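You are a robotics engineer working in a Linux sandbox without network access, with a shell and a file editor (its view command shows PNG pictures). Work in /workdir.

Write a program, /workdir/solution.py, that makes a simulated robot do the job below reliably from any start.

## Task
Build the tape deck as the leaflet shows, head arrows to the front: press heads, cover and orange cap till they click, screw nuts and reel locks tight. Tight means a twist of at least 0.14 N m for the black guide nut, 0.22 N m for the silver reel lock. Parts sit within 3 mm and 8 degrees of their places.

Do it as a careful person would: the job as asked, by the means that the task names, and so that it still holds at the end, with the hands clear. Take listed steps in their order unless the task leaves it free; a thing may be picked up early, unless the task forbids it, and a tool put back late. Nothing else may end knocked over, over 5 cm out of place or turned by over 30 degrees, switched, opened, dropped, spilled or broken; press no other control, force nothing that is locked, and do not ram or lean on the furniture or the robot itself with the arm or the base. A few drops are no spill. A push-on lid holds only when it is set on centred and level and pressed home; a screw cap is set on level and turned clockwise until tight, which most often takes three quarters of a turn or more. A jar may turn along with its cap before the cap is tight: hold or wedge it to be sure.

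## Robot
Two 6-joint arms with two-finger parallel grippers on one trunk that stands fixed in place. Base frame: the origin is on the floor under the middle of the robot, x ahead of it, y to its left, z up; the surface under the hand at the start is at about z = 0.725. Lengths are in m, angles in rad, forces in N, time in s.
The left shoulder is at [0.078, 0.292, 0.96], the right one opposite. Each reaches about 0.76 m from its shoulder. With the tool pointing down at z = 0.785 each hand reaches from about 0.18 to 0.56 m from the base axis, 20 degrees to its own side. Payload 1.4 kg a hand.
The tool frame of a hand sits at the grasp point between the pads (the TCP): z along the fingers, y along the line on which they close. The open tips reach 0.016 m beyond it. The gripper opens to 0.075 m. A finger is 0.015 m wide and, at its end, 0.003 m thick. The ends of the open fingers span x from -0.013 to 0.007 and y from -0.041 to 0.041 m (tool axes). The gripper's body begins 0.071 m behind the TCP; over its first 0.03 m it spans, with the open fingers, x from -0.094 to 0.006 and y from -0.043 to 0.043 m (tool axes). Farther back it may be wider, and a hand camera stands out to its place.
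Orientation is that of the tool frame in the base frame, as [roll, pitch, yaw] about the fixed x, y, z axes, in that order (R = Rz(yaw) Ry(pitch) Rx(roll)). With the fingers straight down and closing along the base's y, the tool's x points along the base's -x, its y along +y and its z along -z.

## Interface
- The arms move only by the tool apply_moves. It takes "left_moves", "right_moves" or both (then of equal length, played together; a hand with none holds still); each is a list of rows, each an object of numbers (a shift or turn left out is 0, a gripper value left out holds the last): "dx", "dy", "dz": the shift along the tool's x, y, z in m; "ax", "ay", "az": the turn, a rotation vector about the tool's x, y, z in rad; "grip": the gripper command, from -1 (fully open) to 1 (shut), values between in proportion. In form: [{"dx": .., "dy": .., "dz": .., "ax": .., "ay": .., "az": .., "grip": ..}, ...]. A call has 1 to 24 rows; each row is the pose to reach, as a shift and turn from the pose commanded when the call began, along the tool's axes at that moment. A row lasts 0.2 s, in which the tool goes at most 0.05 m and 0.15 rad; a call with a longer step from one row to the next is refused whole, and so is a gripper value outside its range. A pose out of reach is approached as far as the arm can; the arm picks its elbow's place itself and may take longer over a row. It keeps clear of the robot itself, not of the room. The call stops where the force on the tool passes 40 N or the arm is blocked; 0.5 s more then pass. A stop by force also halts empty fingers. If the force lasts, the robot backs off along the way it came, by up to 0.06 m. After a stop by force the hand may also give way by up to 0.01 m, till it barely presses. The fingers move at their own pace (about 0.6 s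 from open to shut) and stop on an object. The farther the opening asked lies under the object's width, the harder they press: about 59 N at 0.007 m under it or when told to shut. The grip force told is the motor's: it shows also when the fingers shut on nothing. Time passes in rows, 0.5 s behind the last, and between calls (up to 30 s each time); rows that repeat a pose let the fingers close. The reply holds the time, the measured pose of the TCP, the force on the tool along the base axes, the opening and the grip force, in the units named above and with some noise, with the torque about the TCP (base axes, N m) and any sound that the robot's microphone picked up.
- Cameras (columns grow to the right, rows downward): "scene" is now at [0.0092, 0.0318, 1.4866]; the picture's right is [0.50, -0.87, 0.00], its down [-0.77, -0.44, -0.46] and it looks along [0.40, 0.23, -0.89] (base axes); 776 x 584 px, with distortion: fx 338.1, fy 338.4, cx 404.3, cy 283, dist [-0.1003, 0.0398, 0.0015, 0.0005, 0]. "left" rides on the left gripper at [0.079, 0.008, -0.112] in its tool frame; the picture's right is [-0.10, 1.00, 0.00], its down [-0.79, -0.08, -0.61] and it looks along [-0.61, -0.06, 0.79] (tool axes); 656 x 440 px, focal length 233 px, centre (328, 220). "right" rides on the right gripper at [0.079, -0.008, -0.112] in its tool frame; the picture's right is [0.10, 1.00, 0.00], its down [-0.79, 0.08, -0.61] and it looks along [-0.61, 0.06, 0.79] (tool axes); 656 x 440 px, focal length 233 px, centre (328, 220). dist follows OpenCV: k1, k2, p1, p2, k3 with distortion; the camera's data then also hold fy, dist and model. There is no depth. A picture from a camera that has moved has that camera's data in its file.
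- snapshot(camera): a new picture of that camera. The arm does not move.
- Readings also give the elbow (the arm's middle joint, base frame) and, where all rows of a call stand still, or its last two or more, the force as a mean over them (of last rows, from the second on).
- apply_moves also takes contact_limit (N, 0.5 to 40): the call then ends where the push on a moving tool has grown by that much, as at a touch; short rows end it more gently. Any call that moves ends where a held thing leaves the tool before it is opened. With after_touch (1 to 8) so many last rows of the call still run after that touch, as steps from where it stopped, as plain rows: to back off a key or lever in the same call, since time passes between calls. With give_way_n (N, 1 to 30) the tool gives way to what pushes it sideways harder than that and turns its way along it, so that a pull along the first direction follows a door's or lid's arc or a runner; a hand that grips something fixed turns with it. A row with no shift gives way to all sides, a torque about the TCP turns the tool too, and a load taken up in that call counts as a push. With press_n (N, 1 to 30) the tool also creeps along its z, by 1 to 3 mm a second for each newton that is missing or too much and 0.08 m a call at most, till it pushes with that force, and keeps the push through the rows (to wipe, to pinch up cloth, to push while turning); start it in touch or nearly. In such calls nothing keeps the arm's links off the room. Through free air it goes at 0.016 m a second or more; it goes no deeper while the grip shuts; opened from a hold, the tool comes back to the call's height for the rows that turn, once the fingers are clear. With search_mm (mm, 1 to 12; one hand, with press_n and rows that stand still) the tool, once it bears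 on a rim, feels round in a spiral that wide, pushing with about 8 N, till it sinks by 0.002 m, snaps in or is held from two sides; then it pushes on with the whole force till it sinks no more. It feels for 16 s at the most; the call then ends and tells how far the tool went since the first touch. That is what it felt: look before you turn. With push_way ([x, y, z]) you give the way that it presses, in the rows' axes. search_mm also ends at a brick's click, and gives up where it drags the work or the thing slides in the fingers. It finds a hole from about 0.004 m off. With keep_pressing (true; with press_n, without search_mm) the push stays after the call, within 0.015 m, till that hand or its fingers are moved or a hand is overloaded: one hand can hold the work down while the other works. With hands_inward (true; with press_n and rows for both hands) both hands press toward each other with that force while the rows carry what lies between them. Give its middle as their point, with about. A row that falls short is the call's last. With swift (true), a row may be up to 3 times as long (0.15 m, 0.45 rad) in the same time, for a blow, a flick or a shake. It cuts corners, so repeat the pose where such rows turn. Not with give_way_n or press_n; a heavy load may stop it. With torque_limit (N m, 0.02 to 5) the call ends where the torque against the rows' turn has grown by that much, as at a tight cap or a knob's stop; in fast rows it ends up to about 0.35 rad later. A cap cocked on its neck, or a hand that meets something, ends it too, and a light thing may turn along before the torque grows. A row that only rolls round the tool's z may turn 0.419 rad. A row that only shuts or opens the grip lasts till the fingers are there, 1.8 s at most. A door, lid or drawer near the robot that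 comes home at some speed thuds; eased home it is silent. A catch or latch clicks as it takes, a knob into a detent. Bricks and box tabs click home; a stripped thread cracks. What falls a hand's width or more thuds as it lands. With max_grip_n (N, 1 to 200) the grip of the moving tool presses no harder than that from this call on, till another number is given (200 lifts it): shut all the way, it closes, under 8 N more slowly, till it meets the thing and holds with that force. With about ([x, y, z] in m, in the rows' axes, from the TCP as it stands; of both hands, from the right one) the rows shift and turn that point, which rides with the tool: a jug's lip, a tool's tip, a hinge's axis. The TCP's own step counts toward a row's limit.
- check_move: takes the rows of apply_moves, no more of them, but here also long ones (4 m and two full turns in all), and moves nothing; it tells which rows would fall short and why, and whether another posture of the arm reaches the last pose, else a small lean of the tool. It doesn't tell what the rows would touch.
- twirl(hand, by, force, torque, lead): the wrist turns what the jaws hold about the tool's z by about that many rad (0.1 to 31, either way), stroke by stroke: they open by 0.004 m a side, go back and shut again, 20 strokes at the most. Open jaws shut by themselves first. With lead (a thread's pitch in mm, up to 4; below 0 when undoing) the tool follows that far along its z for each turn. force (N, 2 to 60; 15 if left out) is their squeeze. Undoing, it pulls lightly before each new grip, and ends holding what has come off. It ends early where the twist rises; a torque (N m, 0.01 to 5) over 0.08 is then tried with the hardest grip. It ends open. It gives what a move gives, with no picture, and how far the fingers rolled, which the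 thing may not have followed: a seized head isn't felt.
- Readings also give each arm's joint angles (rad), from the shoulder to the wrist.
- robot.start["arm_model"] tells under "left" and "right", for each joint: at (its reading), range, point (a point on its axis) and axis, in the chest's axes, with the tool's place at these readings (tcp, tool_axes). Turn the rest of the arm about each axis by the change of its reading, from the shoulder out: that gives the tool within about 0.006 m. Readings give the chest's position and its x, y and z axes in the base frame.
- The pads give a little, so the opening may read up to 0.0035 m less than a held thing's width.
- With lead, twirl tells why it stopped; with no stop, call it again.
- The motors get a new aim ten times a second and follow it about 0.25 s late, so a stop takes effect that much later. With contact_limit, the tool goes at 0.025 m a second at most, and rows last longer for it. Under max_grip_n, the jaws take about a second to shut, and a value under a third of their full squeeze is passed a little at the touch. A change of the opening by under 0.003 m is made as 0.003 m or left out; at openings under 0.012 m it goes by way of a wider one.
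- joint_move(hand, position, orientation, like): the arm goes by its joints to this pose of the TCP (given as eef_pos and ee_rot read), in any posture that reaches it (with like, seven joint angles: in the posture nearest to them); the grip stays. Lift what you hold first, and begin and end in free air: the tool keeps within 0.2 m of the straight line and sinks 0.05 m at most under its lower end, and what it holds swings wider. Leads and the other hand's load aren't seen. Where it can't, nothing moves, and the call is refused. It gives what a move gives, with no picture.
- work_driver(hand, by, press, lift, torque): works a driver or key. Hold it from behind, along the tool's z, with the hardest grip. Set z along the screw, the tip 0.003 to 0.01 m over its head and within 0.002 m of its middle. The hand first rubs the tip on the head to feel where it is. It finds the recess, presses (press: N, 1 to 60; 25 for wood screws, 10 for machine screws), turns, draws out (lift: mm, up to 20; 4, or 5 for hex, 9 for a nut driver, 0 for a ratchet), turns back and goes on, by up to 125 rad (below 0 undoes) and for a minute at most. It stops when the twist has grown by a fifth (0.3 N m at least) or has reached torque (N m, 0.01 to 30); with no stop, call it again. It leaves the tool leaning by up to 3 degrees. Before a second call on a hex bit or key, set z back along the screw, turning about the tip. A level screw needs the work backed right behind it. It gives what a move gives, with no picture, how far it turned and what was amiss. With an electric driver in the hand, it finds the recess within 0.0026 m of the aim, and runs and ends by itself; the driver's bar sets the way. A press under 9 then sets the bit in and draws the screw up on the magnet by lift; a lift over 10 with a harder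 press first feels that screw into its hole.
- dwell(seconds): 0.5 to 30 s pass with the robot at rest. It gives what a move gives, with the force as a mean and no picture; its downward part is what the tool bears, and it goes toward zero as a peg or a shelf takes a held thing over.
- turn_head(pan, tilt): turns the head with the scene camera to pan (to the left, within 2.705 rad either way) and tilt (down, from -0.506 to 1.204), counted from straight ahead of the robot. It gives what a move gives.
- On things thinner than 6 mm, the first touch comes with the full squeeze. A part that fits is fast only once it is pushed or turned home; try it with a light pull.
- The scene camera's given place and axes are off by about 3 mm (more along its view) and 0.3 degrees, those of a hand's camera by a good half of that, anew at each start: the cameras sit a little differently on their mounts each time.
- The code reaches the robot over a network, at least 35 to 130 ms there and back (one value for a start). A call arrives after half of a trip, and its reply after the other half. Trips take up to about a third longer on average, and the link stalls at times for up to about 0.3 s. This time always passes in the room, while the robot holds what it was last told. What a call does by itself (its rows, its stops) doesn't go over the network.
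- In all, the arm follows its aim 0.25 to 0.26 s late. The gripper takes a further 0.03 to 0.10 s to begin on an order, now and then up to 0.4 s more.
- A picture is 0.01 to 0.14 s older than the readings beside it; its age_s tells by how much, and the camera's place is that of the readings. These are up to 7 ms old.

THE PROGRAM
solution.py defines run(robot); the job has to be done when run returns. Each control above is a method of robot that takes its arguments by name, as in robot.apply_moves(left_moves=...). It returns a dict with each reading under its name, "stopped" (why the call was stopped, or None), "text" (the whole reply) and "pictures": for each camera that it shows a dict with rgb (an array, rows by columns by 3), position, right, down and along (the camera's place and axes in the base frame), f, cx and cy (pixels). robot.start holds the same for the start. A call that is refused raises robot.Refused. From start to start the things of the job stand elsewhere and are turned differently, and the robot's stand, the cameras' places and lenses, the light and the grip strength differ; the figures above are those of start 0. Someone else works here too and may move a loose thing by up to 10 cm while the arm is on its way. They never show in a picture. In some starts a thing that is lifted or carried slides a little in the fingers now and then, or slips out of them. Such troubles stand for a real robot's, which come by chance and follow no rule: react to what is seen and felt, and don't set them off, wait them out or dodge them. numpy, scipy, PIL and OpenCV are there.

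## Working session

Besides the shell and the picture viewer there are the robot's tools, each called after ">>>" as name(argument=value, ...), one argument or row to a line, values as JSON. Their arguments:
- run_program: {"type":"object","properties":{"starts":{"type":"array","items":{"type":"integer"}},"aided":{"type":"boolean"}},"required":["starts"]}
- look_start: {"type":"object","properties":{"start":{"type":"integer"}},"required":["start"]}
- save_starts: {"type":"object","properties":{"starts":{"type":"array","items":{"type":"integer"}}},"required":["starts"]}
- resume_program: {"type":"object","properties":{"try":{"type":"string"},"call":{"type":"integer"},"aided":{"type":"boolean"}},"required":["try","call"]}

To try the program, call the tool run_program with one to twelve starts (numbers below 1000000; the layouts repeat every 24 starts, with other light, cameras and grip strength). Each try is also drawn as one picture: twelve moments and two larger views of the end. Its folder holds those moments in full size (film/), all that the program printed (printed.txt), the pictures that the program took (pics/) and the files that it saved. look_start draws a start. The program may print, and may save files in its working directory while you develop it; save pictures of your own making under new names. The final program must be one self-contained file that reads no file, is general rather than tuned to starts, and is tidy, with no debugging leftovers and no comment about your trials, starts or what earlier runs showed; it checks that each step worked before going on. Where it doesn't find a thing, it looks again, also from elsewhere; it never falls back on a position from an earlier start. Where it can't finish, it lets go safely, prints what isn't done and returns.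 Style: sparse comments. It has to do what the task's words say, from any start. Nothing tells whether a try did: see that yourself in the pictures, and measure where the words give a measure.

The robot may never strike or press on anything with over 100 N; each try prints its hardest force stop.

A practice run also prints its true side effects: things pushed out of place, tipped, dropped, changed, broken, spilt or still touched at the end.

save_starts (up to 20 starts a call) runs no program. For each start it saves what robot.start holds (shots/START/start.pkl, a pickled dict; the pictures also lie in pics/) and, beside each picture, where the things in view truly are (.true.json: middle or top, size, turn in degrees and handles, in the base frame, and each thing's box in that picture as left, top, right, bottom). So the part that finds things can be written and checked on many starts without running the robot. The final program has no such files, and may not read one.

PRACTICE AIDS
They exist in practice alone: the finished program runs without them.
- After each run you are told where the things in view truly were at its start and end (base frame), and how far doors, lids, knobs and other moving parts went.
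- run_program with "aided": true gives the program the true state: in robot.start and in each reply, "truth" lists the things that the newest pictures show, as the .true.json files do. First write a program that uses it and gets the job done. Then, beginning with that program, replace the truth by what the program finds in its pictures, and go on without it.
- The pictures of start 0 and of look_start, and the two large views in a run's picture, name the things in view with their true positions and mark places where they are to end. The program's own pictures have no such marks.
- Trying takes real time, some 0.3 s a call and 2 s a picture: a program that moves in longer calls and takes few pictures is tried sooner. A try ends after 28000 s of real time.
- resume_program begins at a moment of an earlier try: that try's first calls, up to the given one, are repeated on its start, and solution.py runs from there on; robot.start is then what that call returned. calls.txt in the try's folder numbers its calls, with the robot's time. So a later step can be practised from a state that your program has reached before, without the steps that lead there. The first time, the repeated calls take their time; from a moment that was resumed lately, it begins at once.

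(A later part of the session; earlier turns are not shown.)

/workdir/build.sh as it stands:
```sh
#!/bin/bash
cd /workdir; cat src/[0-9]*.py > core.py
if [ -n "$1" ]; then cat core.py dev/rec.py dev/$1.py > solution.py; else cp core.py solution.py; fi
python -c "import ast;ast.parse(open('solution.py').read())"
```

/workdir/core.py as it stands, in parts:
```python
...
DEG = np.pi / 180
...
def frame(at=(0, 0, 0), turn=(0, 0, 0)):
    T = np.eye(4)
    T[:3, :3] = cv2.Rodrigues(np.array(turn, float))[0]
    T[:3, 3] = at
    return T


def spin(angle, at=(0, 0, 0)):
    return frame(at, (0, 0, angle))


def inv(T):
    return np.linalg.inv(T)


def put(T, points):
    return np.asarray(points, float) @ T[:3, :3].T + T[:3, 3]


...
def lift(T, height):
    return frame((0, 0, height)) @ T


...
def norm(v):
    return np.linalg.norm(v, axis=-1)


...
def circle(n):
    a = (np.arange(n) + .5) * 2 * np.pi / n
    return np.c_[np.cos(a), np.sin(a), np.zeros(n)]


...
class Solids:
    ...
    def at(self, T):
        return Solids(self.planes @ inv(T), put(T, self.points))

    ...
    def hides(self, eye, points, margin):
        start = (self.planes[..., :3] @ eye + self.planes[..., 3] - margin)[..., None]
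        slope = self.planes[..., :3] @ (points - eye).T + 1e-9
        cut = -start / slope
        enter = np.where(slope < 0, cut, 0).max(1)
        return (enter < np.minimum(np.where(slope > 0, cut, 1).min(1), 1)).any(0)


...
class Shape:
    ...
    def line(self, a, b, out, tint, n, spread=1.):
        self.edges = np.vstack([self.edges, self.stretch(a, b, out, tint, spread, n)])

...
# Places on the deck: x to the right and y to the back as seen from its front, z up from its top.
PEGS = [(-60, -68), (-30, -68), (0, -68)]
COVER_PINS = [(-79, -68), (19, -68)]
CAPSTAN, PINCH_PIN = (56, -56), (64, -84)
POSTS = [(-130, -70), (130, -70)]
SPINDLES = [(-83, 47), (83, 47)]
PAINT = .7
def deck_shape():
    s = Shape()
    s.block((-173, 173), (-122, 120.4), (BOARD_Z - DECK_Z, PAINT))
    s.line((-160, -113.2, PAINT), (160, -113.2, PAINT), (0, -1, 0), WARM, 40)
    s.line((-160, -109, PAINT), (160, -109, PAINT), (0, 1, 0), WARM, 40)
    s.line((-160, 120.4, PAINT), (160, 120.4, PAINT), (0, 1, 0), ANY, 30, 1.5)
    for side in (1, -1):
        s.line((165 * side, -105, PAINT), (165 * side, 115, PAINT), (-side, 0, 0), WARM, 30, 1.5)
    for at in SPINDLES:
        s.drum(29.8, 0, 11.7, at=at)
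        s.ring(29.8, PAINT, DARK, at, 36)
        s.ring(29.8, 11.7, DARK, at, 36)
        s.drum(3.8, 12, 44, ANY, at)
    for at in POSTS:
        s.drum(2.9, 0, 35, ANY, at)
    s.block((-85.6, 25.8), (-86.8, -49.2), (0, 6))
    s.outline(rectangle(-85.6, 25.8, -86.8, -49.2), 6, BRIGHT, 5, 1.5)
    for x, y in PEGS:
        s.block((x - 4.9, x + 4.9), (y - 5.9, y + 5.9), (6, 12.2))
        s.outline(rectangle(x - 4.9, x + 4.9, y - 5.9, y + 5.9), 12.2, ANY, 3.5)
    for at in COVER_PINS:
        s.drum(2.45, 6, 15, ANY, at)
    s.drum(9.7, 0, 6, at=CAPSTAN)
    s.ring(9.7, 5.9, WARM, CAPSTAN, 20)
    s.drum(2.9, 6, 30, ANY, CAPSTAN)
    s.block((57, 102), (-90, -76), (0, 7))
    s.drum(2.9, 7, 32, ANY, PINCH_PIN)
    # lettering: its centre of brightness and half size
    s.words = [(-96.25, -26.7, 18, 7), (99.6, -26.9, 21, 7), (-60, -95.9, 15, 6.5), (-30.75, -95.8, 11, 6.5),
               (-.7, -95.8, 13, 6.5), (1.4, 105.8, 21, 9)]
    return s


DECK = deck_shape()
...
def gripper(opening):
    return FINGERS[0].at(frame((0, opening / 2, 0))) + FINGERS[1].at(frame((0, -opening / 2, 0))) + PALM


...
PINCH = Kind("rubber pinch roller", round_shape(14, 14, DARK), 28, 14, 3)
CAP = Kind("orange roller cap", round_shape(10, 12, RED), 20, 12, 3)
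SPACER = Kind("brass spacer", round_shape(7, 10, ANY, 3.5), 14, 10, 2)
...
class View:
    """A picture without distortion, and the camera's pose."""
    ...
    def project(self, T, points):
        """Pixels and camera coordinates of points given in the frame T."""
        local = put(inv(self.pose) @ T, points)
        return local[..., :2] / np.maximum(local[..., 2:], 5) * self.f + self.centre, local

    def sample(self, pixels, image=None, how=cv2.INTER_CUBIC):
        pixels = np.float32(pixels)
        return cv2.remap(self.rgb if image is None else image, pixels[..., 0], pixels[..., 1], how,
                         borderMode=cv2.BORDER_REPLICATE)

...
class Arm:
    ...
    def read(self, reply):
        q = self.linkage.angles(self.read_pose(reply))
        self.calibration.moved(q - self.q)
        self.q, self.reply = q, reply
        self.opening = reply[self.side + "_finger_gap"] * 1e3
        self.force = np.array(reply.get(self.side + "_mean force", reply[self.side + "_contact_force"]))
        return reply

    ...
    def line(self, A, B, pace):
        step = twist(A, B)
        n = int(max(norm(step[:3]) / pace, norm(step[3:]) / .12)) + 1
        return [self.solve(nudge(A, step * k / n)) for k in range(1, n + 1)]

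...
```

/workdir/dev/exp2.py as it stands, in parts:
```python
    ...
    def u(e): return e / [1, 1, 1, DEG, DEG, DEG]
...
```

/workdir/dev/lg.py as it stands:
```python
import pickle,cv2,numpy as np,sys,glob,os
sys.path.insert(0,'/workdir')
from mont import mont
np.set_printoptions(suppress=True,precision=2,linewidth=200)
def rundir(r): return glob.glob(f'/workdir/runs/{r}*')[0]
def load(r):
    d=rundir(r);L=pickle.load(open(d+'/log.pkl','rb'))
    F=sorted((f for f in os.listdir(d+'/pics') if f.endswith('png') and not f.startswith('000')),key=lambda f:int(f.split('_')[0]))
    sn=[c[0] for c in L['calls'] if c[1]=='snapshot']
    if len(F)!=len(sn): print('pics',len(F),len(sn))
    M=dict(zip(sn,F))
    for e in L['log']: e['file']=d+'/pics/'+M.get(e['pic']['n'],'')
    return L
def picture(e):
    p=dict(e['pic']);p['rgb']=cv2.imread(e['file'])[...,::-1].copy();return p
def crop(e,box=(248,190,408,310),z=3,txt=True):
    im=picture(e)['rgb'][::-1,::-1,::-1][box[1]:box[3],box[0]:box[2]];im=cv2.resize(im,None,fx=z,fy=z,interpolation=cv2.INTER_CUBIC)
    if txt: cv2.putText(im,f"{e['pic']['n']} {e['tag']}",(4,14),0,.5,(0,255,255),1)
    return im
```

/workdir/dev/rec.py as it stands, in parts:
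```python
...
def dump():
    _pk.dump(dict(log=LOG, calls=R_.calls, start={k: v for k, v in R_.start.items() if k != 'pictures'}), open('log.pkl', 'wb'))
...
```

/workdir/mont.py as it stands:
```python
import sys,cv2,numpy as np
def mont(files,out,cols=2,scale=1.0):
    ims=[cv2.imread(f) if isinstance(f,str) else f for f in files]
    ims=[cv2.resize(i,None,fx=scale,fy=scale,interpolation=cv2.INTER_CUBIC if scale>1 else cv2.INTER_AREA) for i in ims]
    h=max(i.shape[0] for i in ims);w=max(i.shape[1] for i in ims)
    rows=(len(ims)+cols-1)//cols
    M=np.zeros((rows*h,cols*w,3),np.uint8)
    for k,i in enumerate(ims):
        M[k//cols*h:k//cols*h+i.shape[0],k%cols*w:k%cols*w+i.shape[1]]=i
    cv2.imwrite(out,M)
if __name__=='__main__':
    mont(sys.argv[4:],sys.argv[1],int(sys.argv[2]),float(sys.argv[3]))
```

View /workdir/v/a.png

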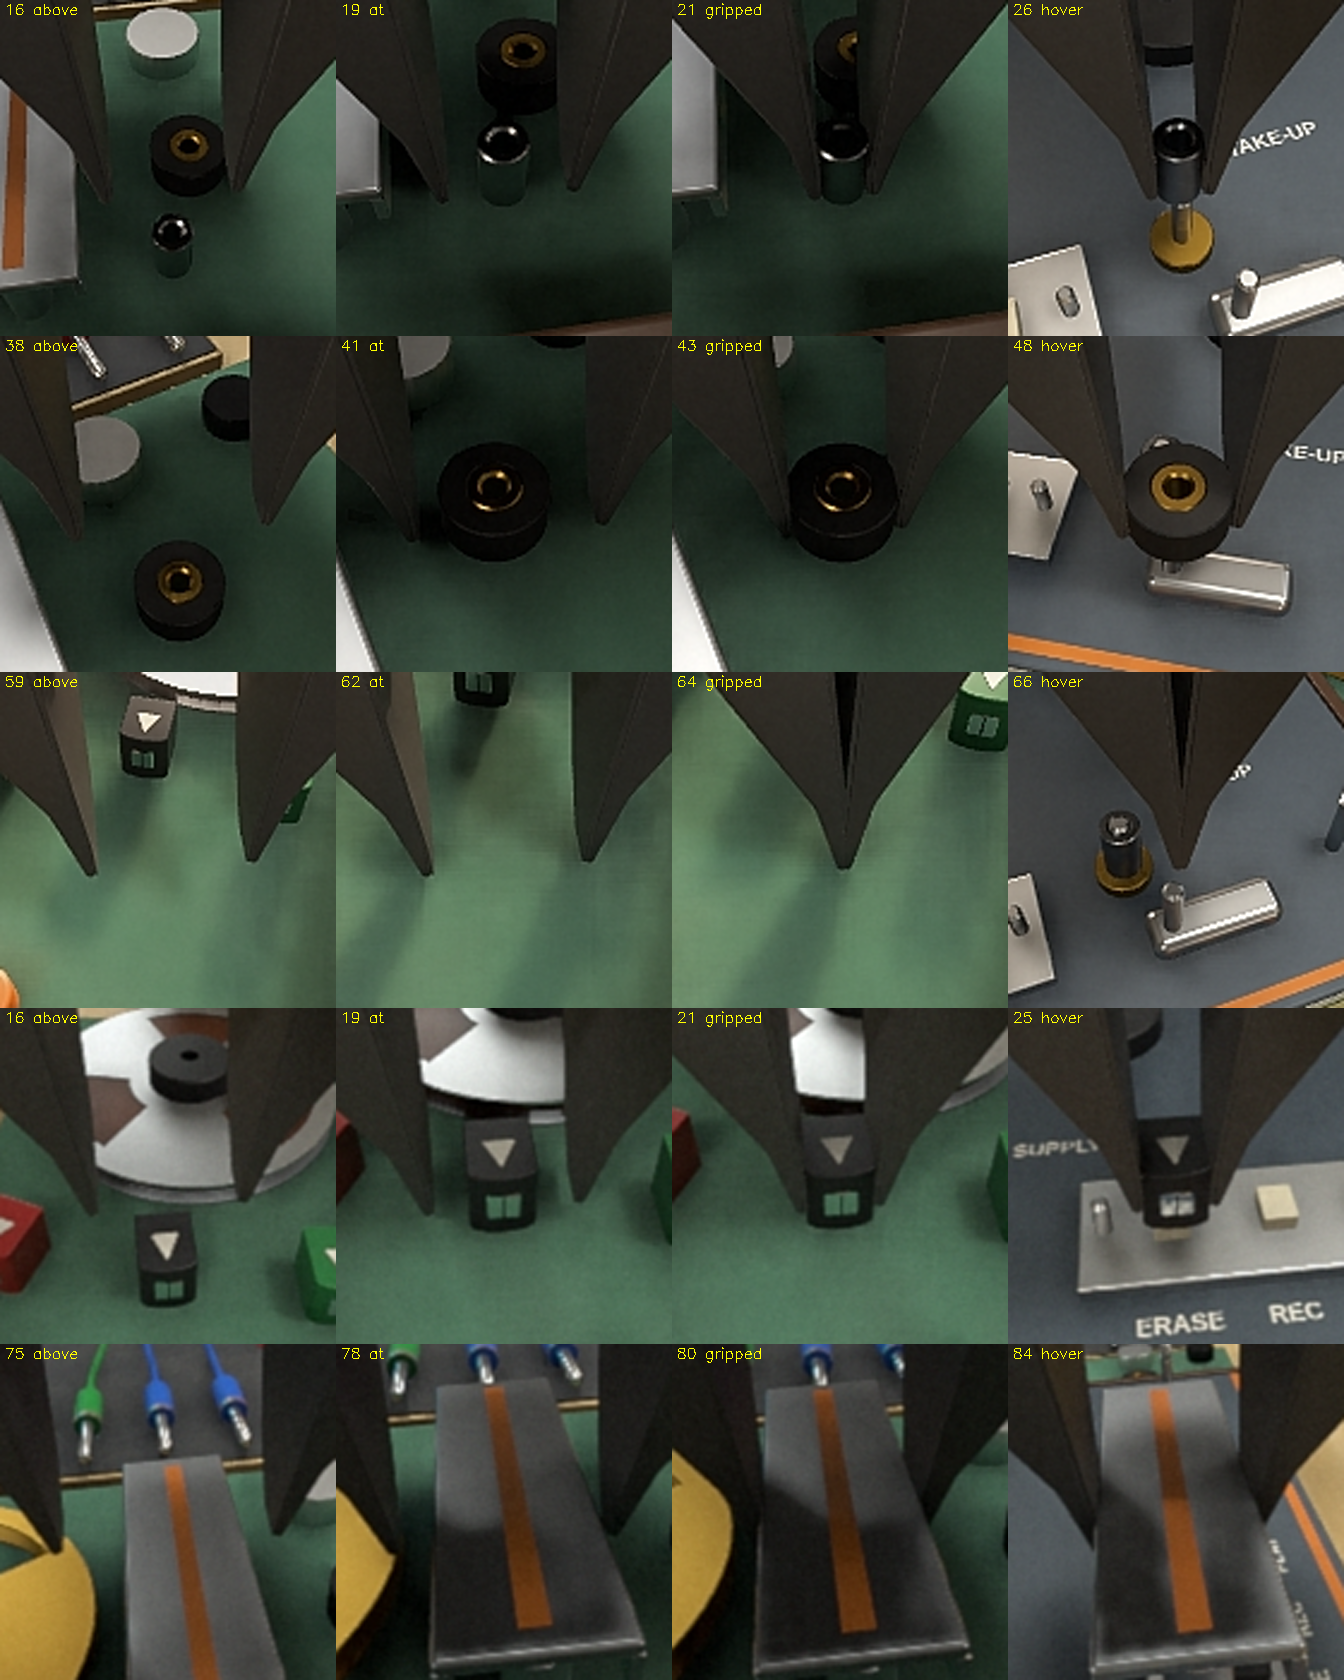

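View /workdir/v/b.png

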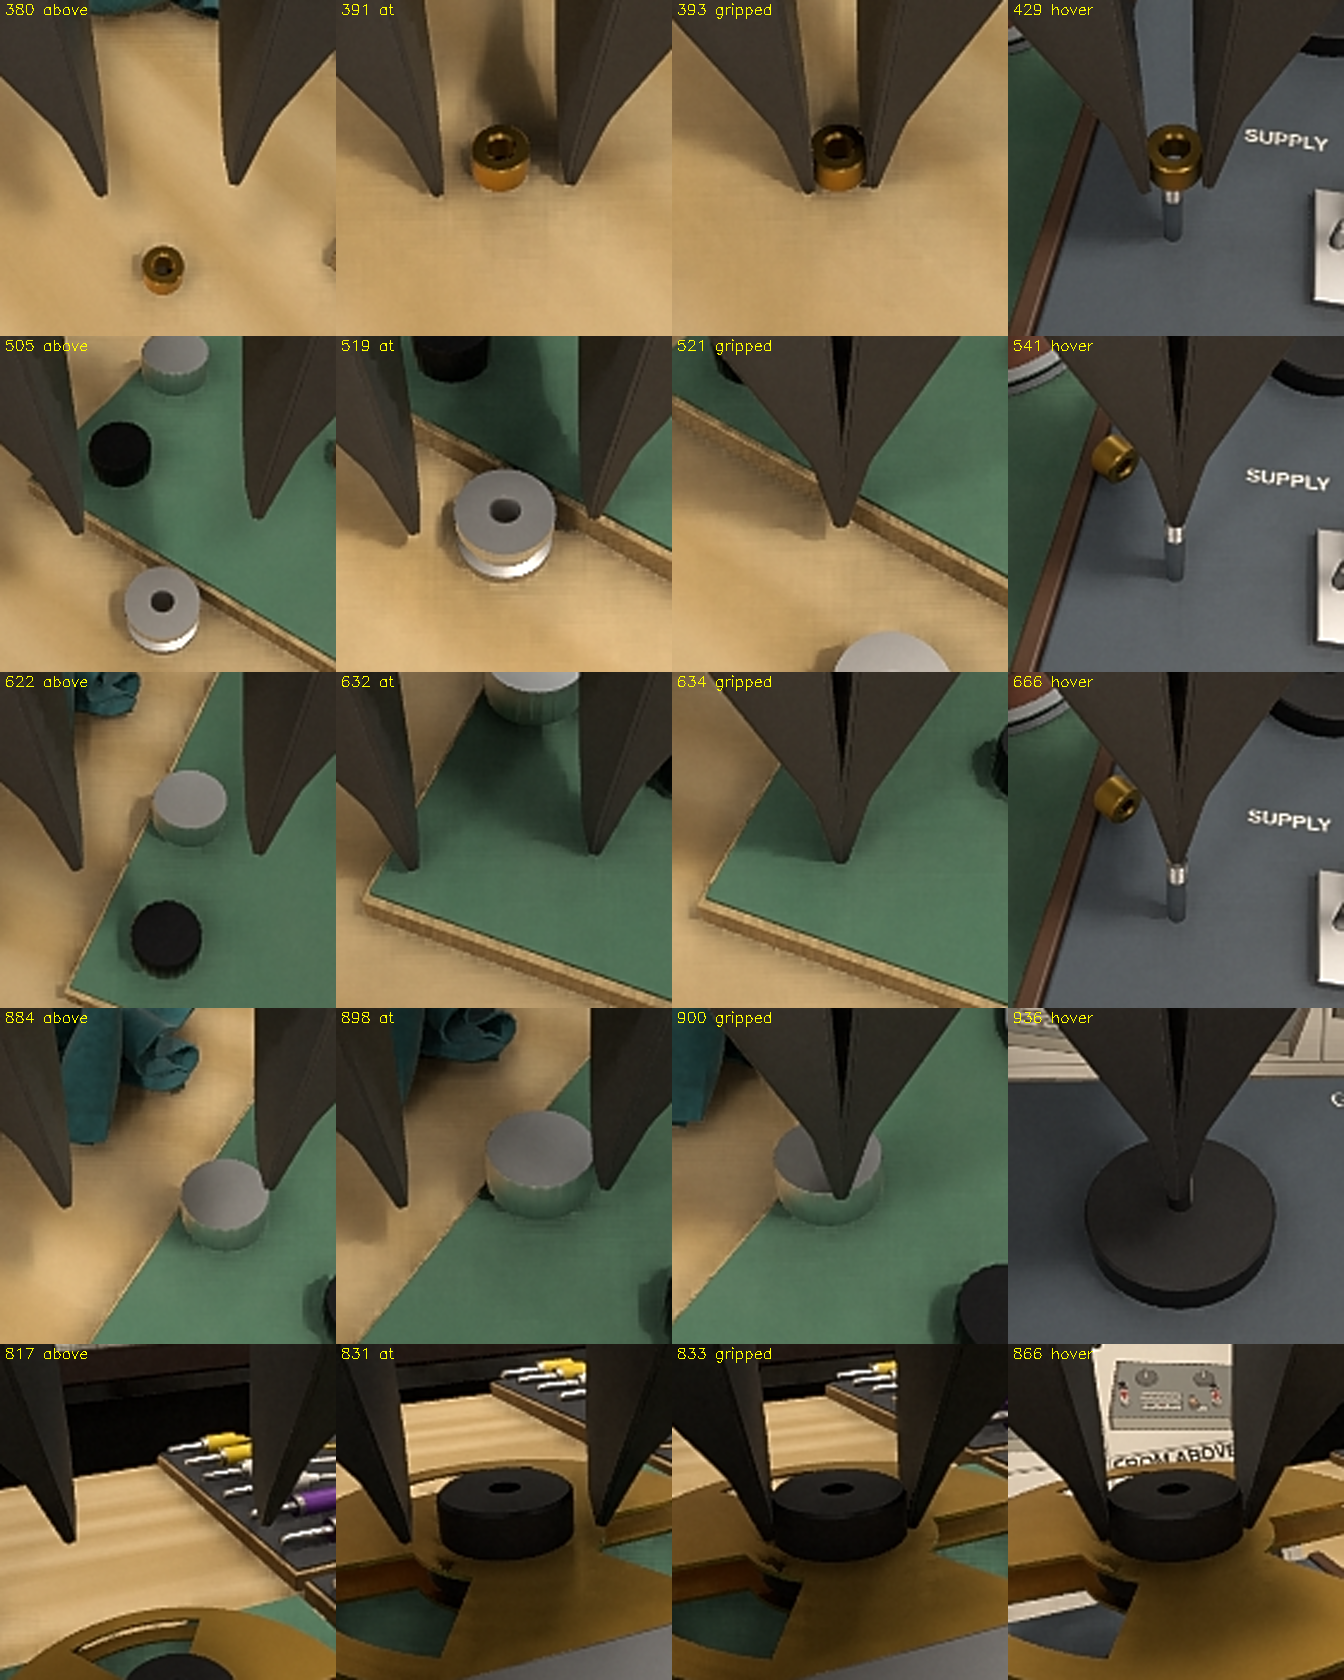

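```bash
cd /workdir && python - <<'E'
import re
s=open('src/20_models.py').read()
s=s.replace("""PEGS = [(-60, -68), (-30, -68), (0, -68)]
COVER_PINS = [(-79, -68), (19, -68)]
CAPSTAN, PINCH_PIN = (56, -56), (64, -84)
POSTS = [(-130, -70), (130, -70)]
SPINDLES = [(-83, 47), (83, 47)]""","""PEGS = [(-60, -70), (-30, -70), (0, -70)]
COVER_PINS = [(-79, -70), (19, -70)]
CAPSTAN, PINCH_PIN = (56, -58), (64, -86)
POSTS = [(-130, -72), (130, -72)]
SPINDLES = [(-83, 45), (83, 45)]""")
s=s.replace("(-122, 120.4)","(-124, 118.4)").replace("-113.2","-115.2").replace("-109,","-111,").replace("160, 120.4","160, 118.4").replace("-105, PAINT), (165 * side, 115","-107, PAINT), (165 * side, 113")
s=s.replace("-86.8, -49.2","-88.8, -51.2").replace("(-90, -76)","(-92, -78)")
s=s.replace("""[(-96.25, -26.7, 18, 7), (99.6, -26.9, 21, 7), (-60, -95.9, 15, 6.5), (-30.75, -95.8, 11, 6.5),
               (-.7, -95.8, 13, 6.5), (1.4, 105.8, 21, 9)]""","""[(-96.25, -28.7, 18, 7), (99.6, -28.9, 21, 7), (-60, -97.9, 15, 6.5), (-30.75, -97.8, 11, 6.5),
               (-.7, -97.8, 13, 6.5), (1.4, 103.8, 21, 9)]""")
open('src/20_models.py','w').write(s)
E
./build.sh exp2; cat > dev/old.py <<'E'
# entries of the early runs, with camera poses in the true base frame
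import sys;sys.path.insert(0,'/workdir/dev')
from lg import *
from core import *
def tpose(t):
    return spin(t['yaw']*DEG,(t['centre'][0]*1e3,t['centre'][1]*1e3,t['foot_top_z'][0]*1e3))
def entries():
    for r in ['009','010_start10','010_start12','010_start13','010_start9','010_start0','010_start1']:
        L=load(r);d=[t for t in L['log'][0]['truth'] if 'deck' in t['name']][0];TD=tpose(d);TD[2,3]=787
        for e in L['log'][1:]:
            C=TD@frame((0,-2,0))@inv(e['deck']);e['cam']=C@e['cam'];e['tool']=C@e['tool'];e['deck']=TD;e['run']=r
            yield e
E
cat > /tmp/a.py <<'E'
import sys;sys.path.insert(0,'/workdir/dev')
from old import *
seen={}
E=list(entries())
for e in E:
    for t in e['truth']:
        if t['name'] not in seen: seen[t['name']]=1;print(t)
E
python /tmp/a.py
```

```text
{'name': 'bare tape deck', 'centre': [0.51, 0.27, 0.784], 'size': [0.346, 0.244, 0.094], 'yaw': -90.0, 'tilt': 0, 'foot_top_z': [0.737, 0.83]}
{'name': 'brass spacer', 'centre': [0.322, 0.658, 0.73], 'size': [0.015, 0.014, 0.01], 'yaw': 99.0, 'tilt': 0, 'foot_top_z': [0.725, 0.735]}
{'name': 'guide roller', 'centre': [0.356, 0.542, 0.733], 'size': [0.026, 0.026, 0.016], 'yaw': -62.0, 'tilt': 0, 'foot_top_z': [0.725, 0.741]}
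{'name': 'capstan sleeve', 'centre': [0.453, 0.058, 0.748], 'size': [0.013, 0.012, 0.022], 'yaw': -90.0, 'tilt': 0, 'foot_top_z': [0.737, 0.759]}
{'name': 'rubber pinch roller', 'centre': [0.464, 0.007, 0.744], 'size': [0.028, 0.028, 0.014], 'yaw': -87.0, 'tilt': 0, 'foot_top_z': [0.737, 0.751]}
{'name': 'full silver reel', 'centre': [0.605, 0.538, 0.748], 'size': [0.127, 0.127, 0.022], 'yaw': -90.0, 'tilt': 0, 'foot_top_z': [0.737, 0.759]}
{'name': 'empty gold reel', 'centre': [0.605, 0.002, 0.748], 'size': [0.127, 0.127, 0.022], 'yaw': -90.0, 'tilt': 0, 'foot_top_z': [0.737, 0.759]}
{'name': 'black guide nut', 'centre': [0.398, 0.591, 0.743], 'size': [0.026, 0.026, 0.013], 'yaw': -90.0, 'tilt': 0, 'foot_top_z': [0.737, 0.75]}
{'name': 'silver reel lock', 'centre': [0.456, 0.602, 0.744], 'size': [0.032, 0.032, 0.014], 'yaw': 125.0, 'tilt': 0, 'foot_top_z': [0.737, 0.751]}
{'name': 'black erase head', 'centre': [0.51, 0.537, 0.747], 'size': [0.018, 0.022, 0.021], 'yaw': -78.0, 'tilt': 0, 'foot_top_z': [0.737, 0.758]}
{'name': 'red record head', 'centre': [0.513, 0.605, 0.747], 'size': [0.018, 0.022, 0.021], 'yaw': 164.0, 'tilt': 0, 'foot_top_z': [0.737, 0.758]}
{'name': 'green playback head', 'centre': [0.51, 0.485, 0.747], 'size': [0.018, 0.022, 0.021], 'yaw': -82.0, 'tilt': 0, 'foot_top_z': [0.737, 0.758]}
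{'name': 'head cover', 'centre': [0.511, 0.002, 0.751], 'size': [0.112, 0.038, 0.028], 'yaw': -90.0, 'tilt': 0, 'foot_top_z': [0.737, 0.765]}
```

```bash
cd /workdir && cat > /tmp/a.py <<'E'
import sys;sys.path.insert(0,'/workdir/dev')
from old import *
E=list(entries());pickle.dump(E,open('/tmp/E.pkl','wb'))
out=[]
def best(name,runs,n,tags=None):
    c=[]
    for e in E:
        if e['run'] not in runs or (tags and e['tag'] not in tags): continue
        for t in e['truth']:
            if t['name']==name:
                p=put(inv(e['cam']),np.array(t['centre'])*1e3);uv=p[:2]/p[2]*232.9+(327.5,219.5)
                if p[2]>0 and 40<uv[0]<616 and 40<uv[1]<400 and not gripper(e['opening']).at(e['tool']).hides(e['cam'][:3,3],np.array(t['centre'])*1e3+9*circle(8),0).any(): c.append((norm(p),uv,e,max(t['size'])*1e3/p[2]*232.9))
    c.sort(key=lambda x:x[0]);r=[];used=[]
    for d,uv,e,s in c:
        if any(norm(e['cam'][:3,3]-u)<25 for u in used): continue
        used.append(e['cam'][:3,3]);s=int(s*1.6)
        im=cv2.getRectSubPix(picture(e)['rgb'],(s,s),tuple(map(float,uv)))[::-1,::-1,::-1];im=np.uint8(255*(im/255)**.75);im=cv2.resize(im,(320,320),interpolation=cv2.INTER_CUBIC);cv2.putText(im,f"{e['run'][-4:]} {e['pic']['n']}",(3,14),0,.5,(0,255,255));r.append(im)
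        if len(r)==n: break
    return r
S=['009','010_start12','010_start9']
for name,n in [('red record head',4),('green playback head',4),('head cover',4),('orange roller cap',2),('capstan sleeve',2),('full silver reel',2),('empty gold reel',2)]: out+=best(name,S,n)
mont(out,'v/a.png',4)
E
python /tmp/a.py
```

```text
(no output)
```

View /workdir/v/a.png

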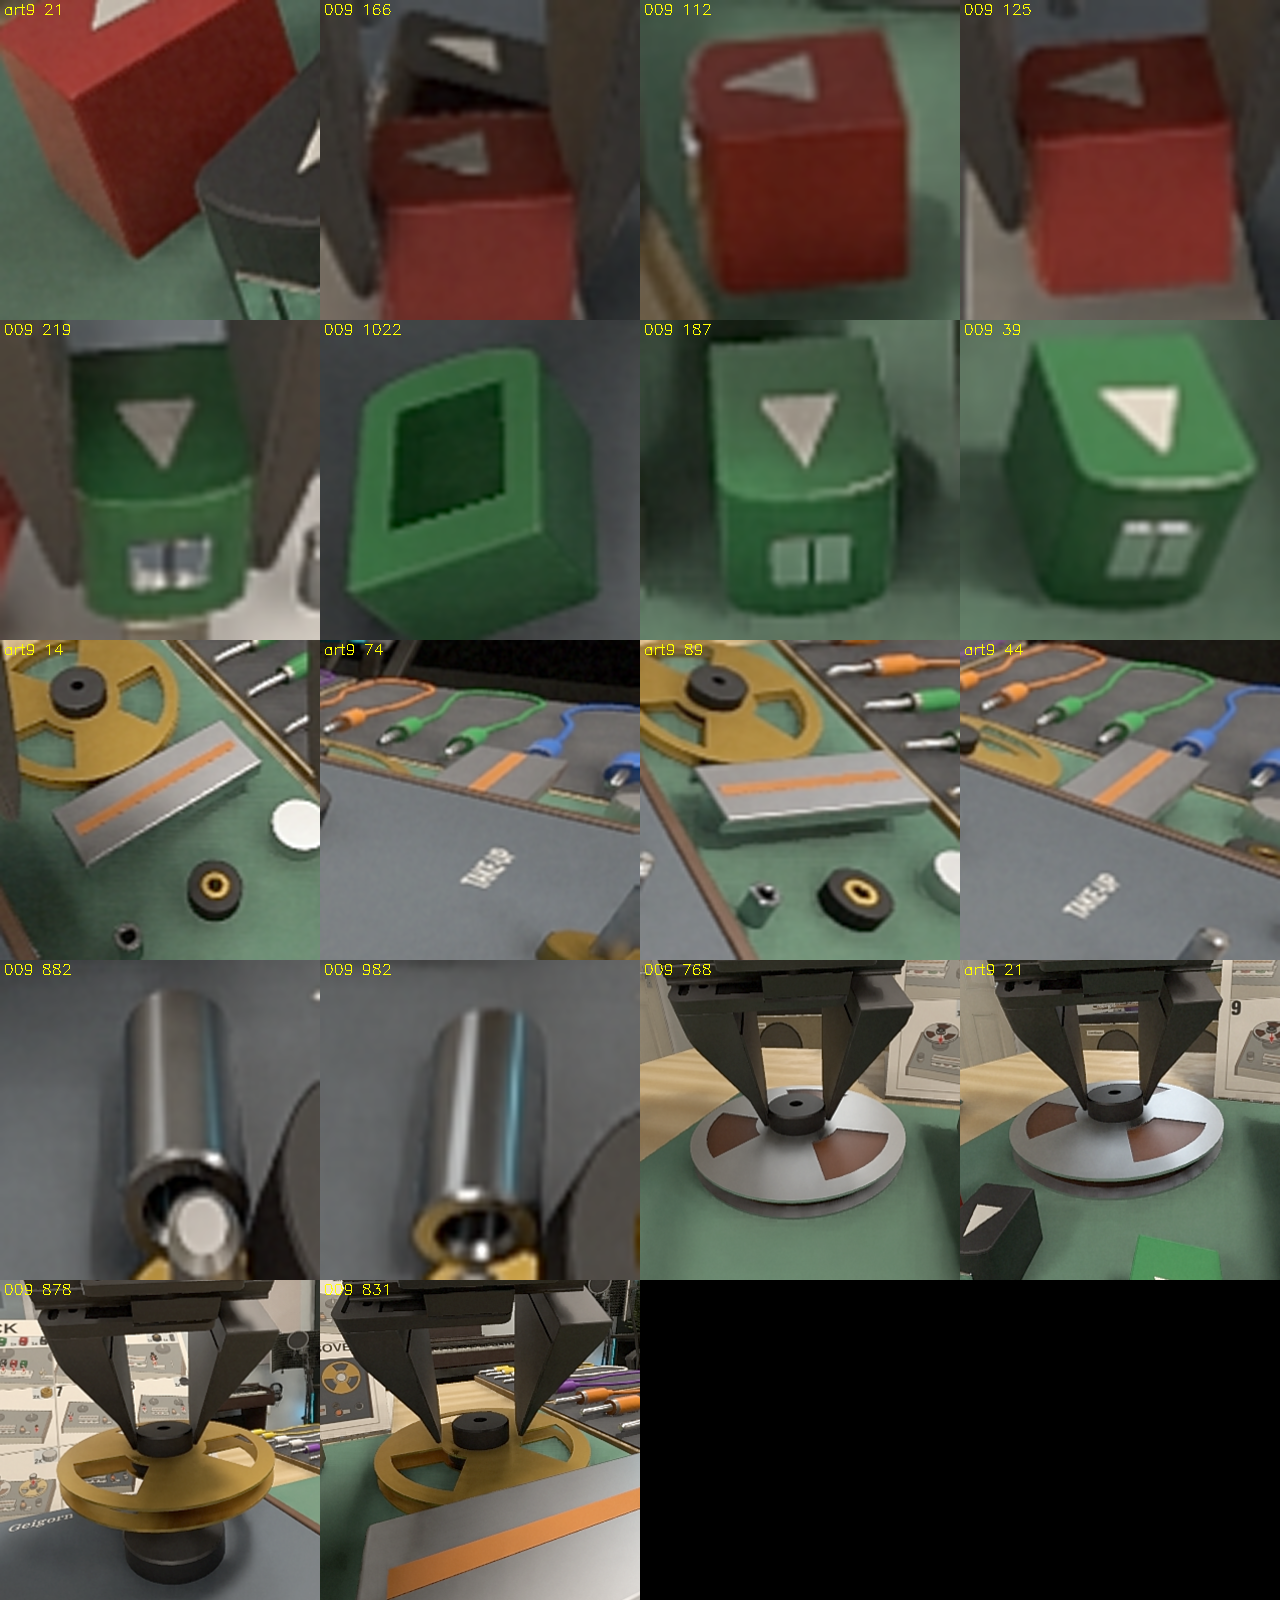

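```bash
cd /workdir && cat > dev/crops.py <<'E'
import sys;sys.path.insert(0,'/workdir/dev')
from old import *
def best(E,name,n,zoom=1.6,gap=25,size=320,gamma=.75,runs=None):
    c=[]
    for e in E:
        if runs and e['run'] not in runs: continue
        for t in e['truth']:
            if t['name']==name:
                p=put(inv(e['cam']),np.array(t['centre'])*1e3);uv=p[:2]/p[2]*232.9+(327.5,219.5)
                if p[2]>0 and 40<uv[0]<616 and 40<uv[1]<400 and not (gripper(e['opening']).at(e['tool'])+DECK.solids.at(lift(e['deck'],-8))).hides(e['cam'][:3,3],np.array(t['centre'])*1e3+9*circle(8),0).any(): c.append((norm(p),uv,e,max(t['size'])*1e3/p[2]*232.9,t))
    c.sort(key=lambda x:x[0]);r=[];used=[]
    for d,uv,e,s,t in c:
        if any(norm(e['cam'][:3,3]-u)<gap for u in used): continue
        used.append(e['cam'][:3,3]);s=int(s*zoom)
        im=cv2.getRectSubPix(picture(e)['rgb'],(s,s),tuple(map(float,uv)))[::-1,::-1,::-1];im=np.uint8(255*(im/255)**gamma);im=cv2.resize(im,(size,size),interpolation=cv2.INTER_CUBIC);cv2.putText(im,f"{e['run'][-4:]} {e['pic']['n']} y{t['yaw']} t{t['tilt']}",(3,14),0,.5,(0,255,255));r.append(im)
        if len(r)==n: break
    return r
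E
cat > /tmp/a.py <<'E'
import sys;sys.path.insert(0,'/workdir/dev')
from crops import *
E=pickle.load(open('/tmp/E.pkl','rb'))
mont(best(E,'head cover',12,1.3,50),'v/a.png',4)
import json
for n in range(24):
    T=[]
    for c in('scene','left','right'):
        for t in json.load(open(f'shots/{n}/pics/000_{c}.true.json'))['things']:
            if not any(t['centre']==u['centre'] for u in T): T.append(t)
    d=[t for t in T if 'deck' in t['name']][0]
    print(n,'deck',d['centre'][:2],d['yaw'],[(t['name'].split()[-1][:5] if 'head' not in t['name'].split()[-1] else t['name'][:3],int(t['centre'][0]*1e3),int(t['centre'][1]*1e3),int(t['yaw']),t['tilt']) for t in T if ('cover' in t['name'] or 'cap' in t['name'].split() or t['tilt']>2 or ('head' in t['name'] and abs(t['yaw']+90)>20) or t['centre'][0]>.62)])
E
python /tmp/a.py
```

```text
0 deck [0.51, 0.27] -90.0 []
1 deck [0.51, 0.27] -90.0 [('bla', 499, 538, 1, 0)]
2 deck [0.51, 0.27] -90.0 [('rolle', 348, 506, 94, 90)]
3 deck [0.51, 0.27] -90.0 [('sleev', 655, 94, 96, 0), ('gre', 505, 472, 89, 0)]
4 deck [0.51, 0.32] -90.0 [('gre', 512, 520, -36, 0)]
5 deck [0.51, 0.27] -90.0 [('rolle', 351, 525, -89, 90)]
6 deck [0.51, 0.32] -90.0 [('rolle', 360, 46, -92, 45), ('red', 514, 624, 96, 0)]
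7 deck [0.51, 0.27] -90.0 [('red', 513, 605, 164, 0)]
8 deck [0.51, 0.27] -90.0 [('sleev', 654, 100, -77, 0), ('bla', 494, 534, 107, 0)]
9 deck [0.51, 0.32] -90.0 [('red', 510, 624, 175, 0)]
10 deck [0.51, 0.27] -90.0 [('cover', 511, 2, -90, 0)]
11 deck [0.491, 0.364] 0.0 []
12 deck [0.51, 0.27] -90.0 []
13 deck [0.51, 0.27] -90.0 []
14 deck [0.51, 0.27] -90.0 []
15 deck [0.51, 0.27] -90.0 [('rolle', 347, 21, -88, 90)]
16 deck [0.51, 0.27] -90.0 [('reel', 621, 544, 84, 0), ('red', 504, 606, 46, 0)]
17 deck [0.51, 0.27] -90.0 [('gre', 498, 493, 175, 0)]
18 deck [0.51, 0.37] -90.0 []
19 deck [0.51, 0.27] -90.0 []
20 deck [0.51, 0.27] -90.0 []
21 deck [0.51, 0.27] -90.0 [('gre', 498, 497, -44, 0)]
22 deck [0.508, 0.336] -7.0 []
23 deck [0.558, 0.231] 176.0 [('reel', 655, 488, -90, 0), ('reel', 655, -48, -90, 0)]
```

View /workdir/v/a.png

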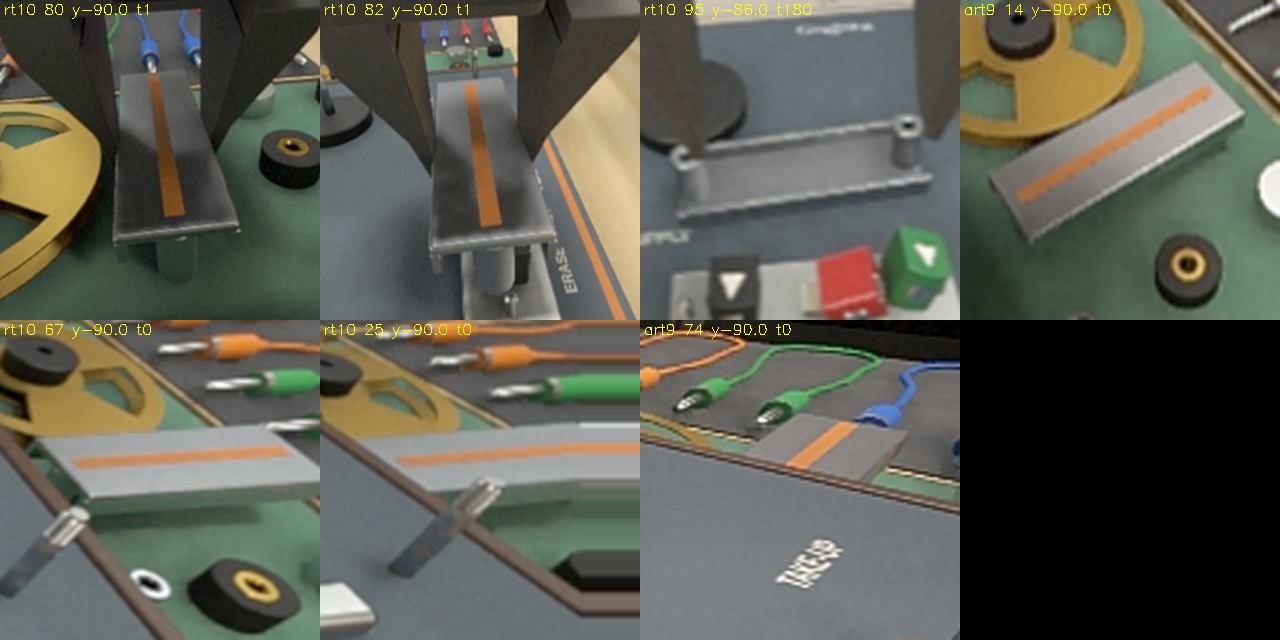

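```bash
cd /workdir && cat > /tmp/a.py <<'E'
import sys;sys.path.insert(0,'/workdir/dev')
from crops import *
E=pickle.load(open('/tmp/E.pkl','rb'))
def ortho(run,n,name,z,half=(16,16),k=10,plane='top'):
    e=[e for e in E if e['run']==run and e['pic']['n']==n][0];v=View(picture(e),e['cam'])
    t=min((t for t in e['truth'] if t['name']==name),key=lambda t:norm(np.array(t['centre'])*1e3-e['tool'][:3,3]));T=tpose(t)
    g=np.stack(np.meshgrid(np.arange(-half[0],half[0],1/k),-np.arange(-half[1],half[1],1/k),z),-1)[:,:,0]
    if plane=='front': g=np.stack([g[...,0],g[...,2],g[...,1]+10],-1)
    im=np.uint8(np.clip(255*(np.maximum(v.sample(v.project(T,g)[0]),0)/255)**.7,0,255))[...,::-1].copy()
    for x in range(-60,61,5):
        cv2.line(im,(int((x+half[0])*k),0),(int((x+half[0])*k),2000),(0,255,255) if x==0 else (120,120,0),1);cv2.line(im,(0,int((x+half[1])*k)),(2000,int((x+half[1])*k)),(0,255,255) if x==0 else (120,120,0),1)
    return im
o=[ortho('009',187,'green playback head',21),ortho('009',180,'green playback head',21),ortho('009',112,'red record head',21),ortho('009',37,'black erase head',21),
ortho('009',39,'green playback head',21),ortho('009',39,'red record head',21),ortho('009',187,'green playback head',-10.5,plane='front'),ortho('009',30,'black erase head',21)]
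mont(o,'/tmp/1.png',4)
mont([ortho('010_start10',78,'head cover',28,(64,24)),ortho('010_start9',14,'head cover',28,(64,24))],'/tmp/2.png',1)
cv2.imwrite('v/a.png',np.vstack([cv2.imread('/tmp/1.png'),cv2.imread('/tmp/2.png')]))
E
python /tmp/a.py
```

```text
(no output)
```

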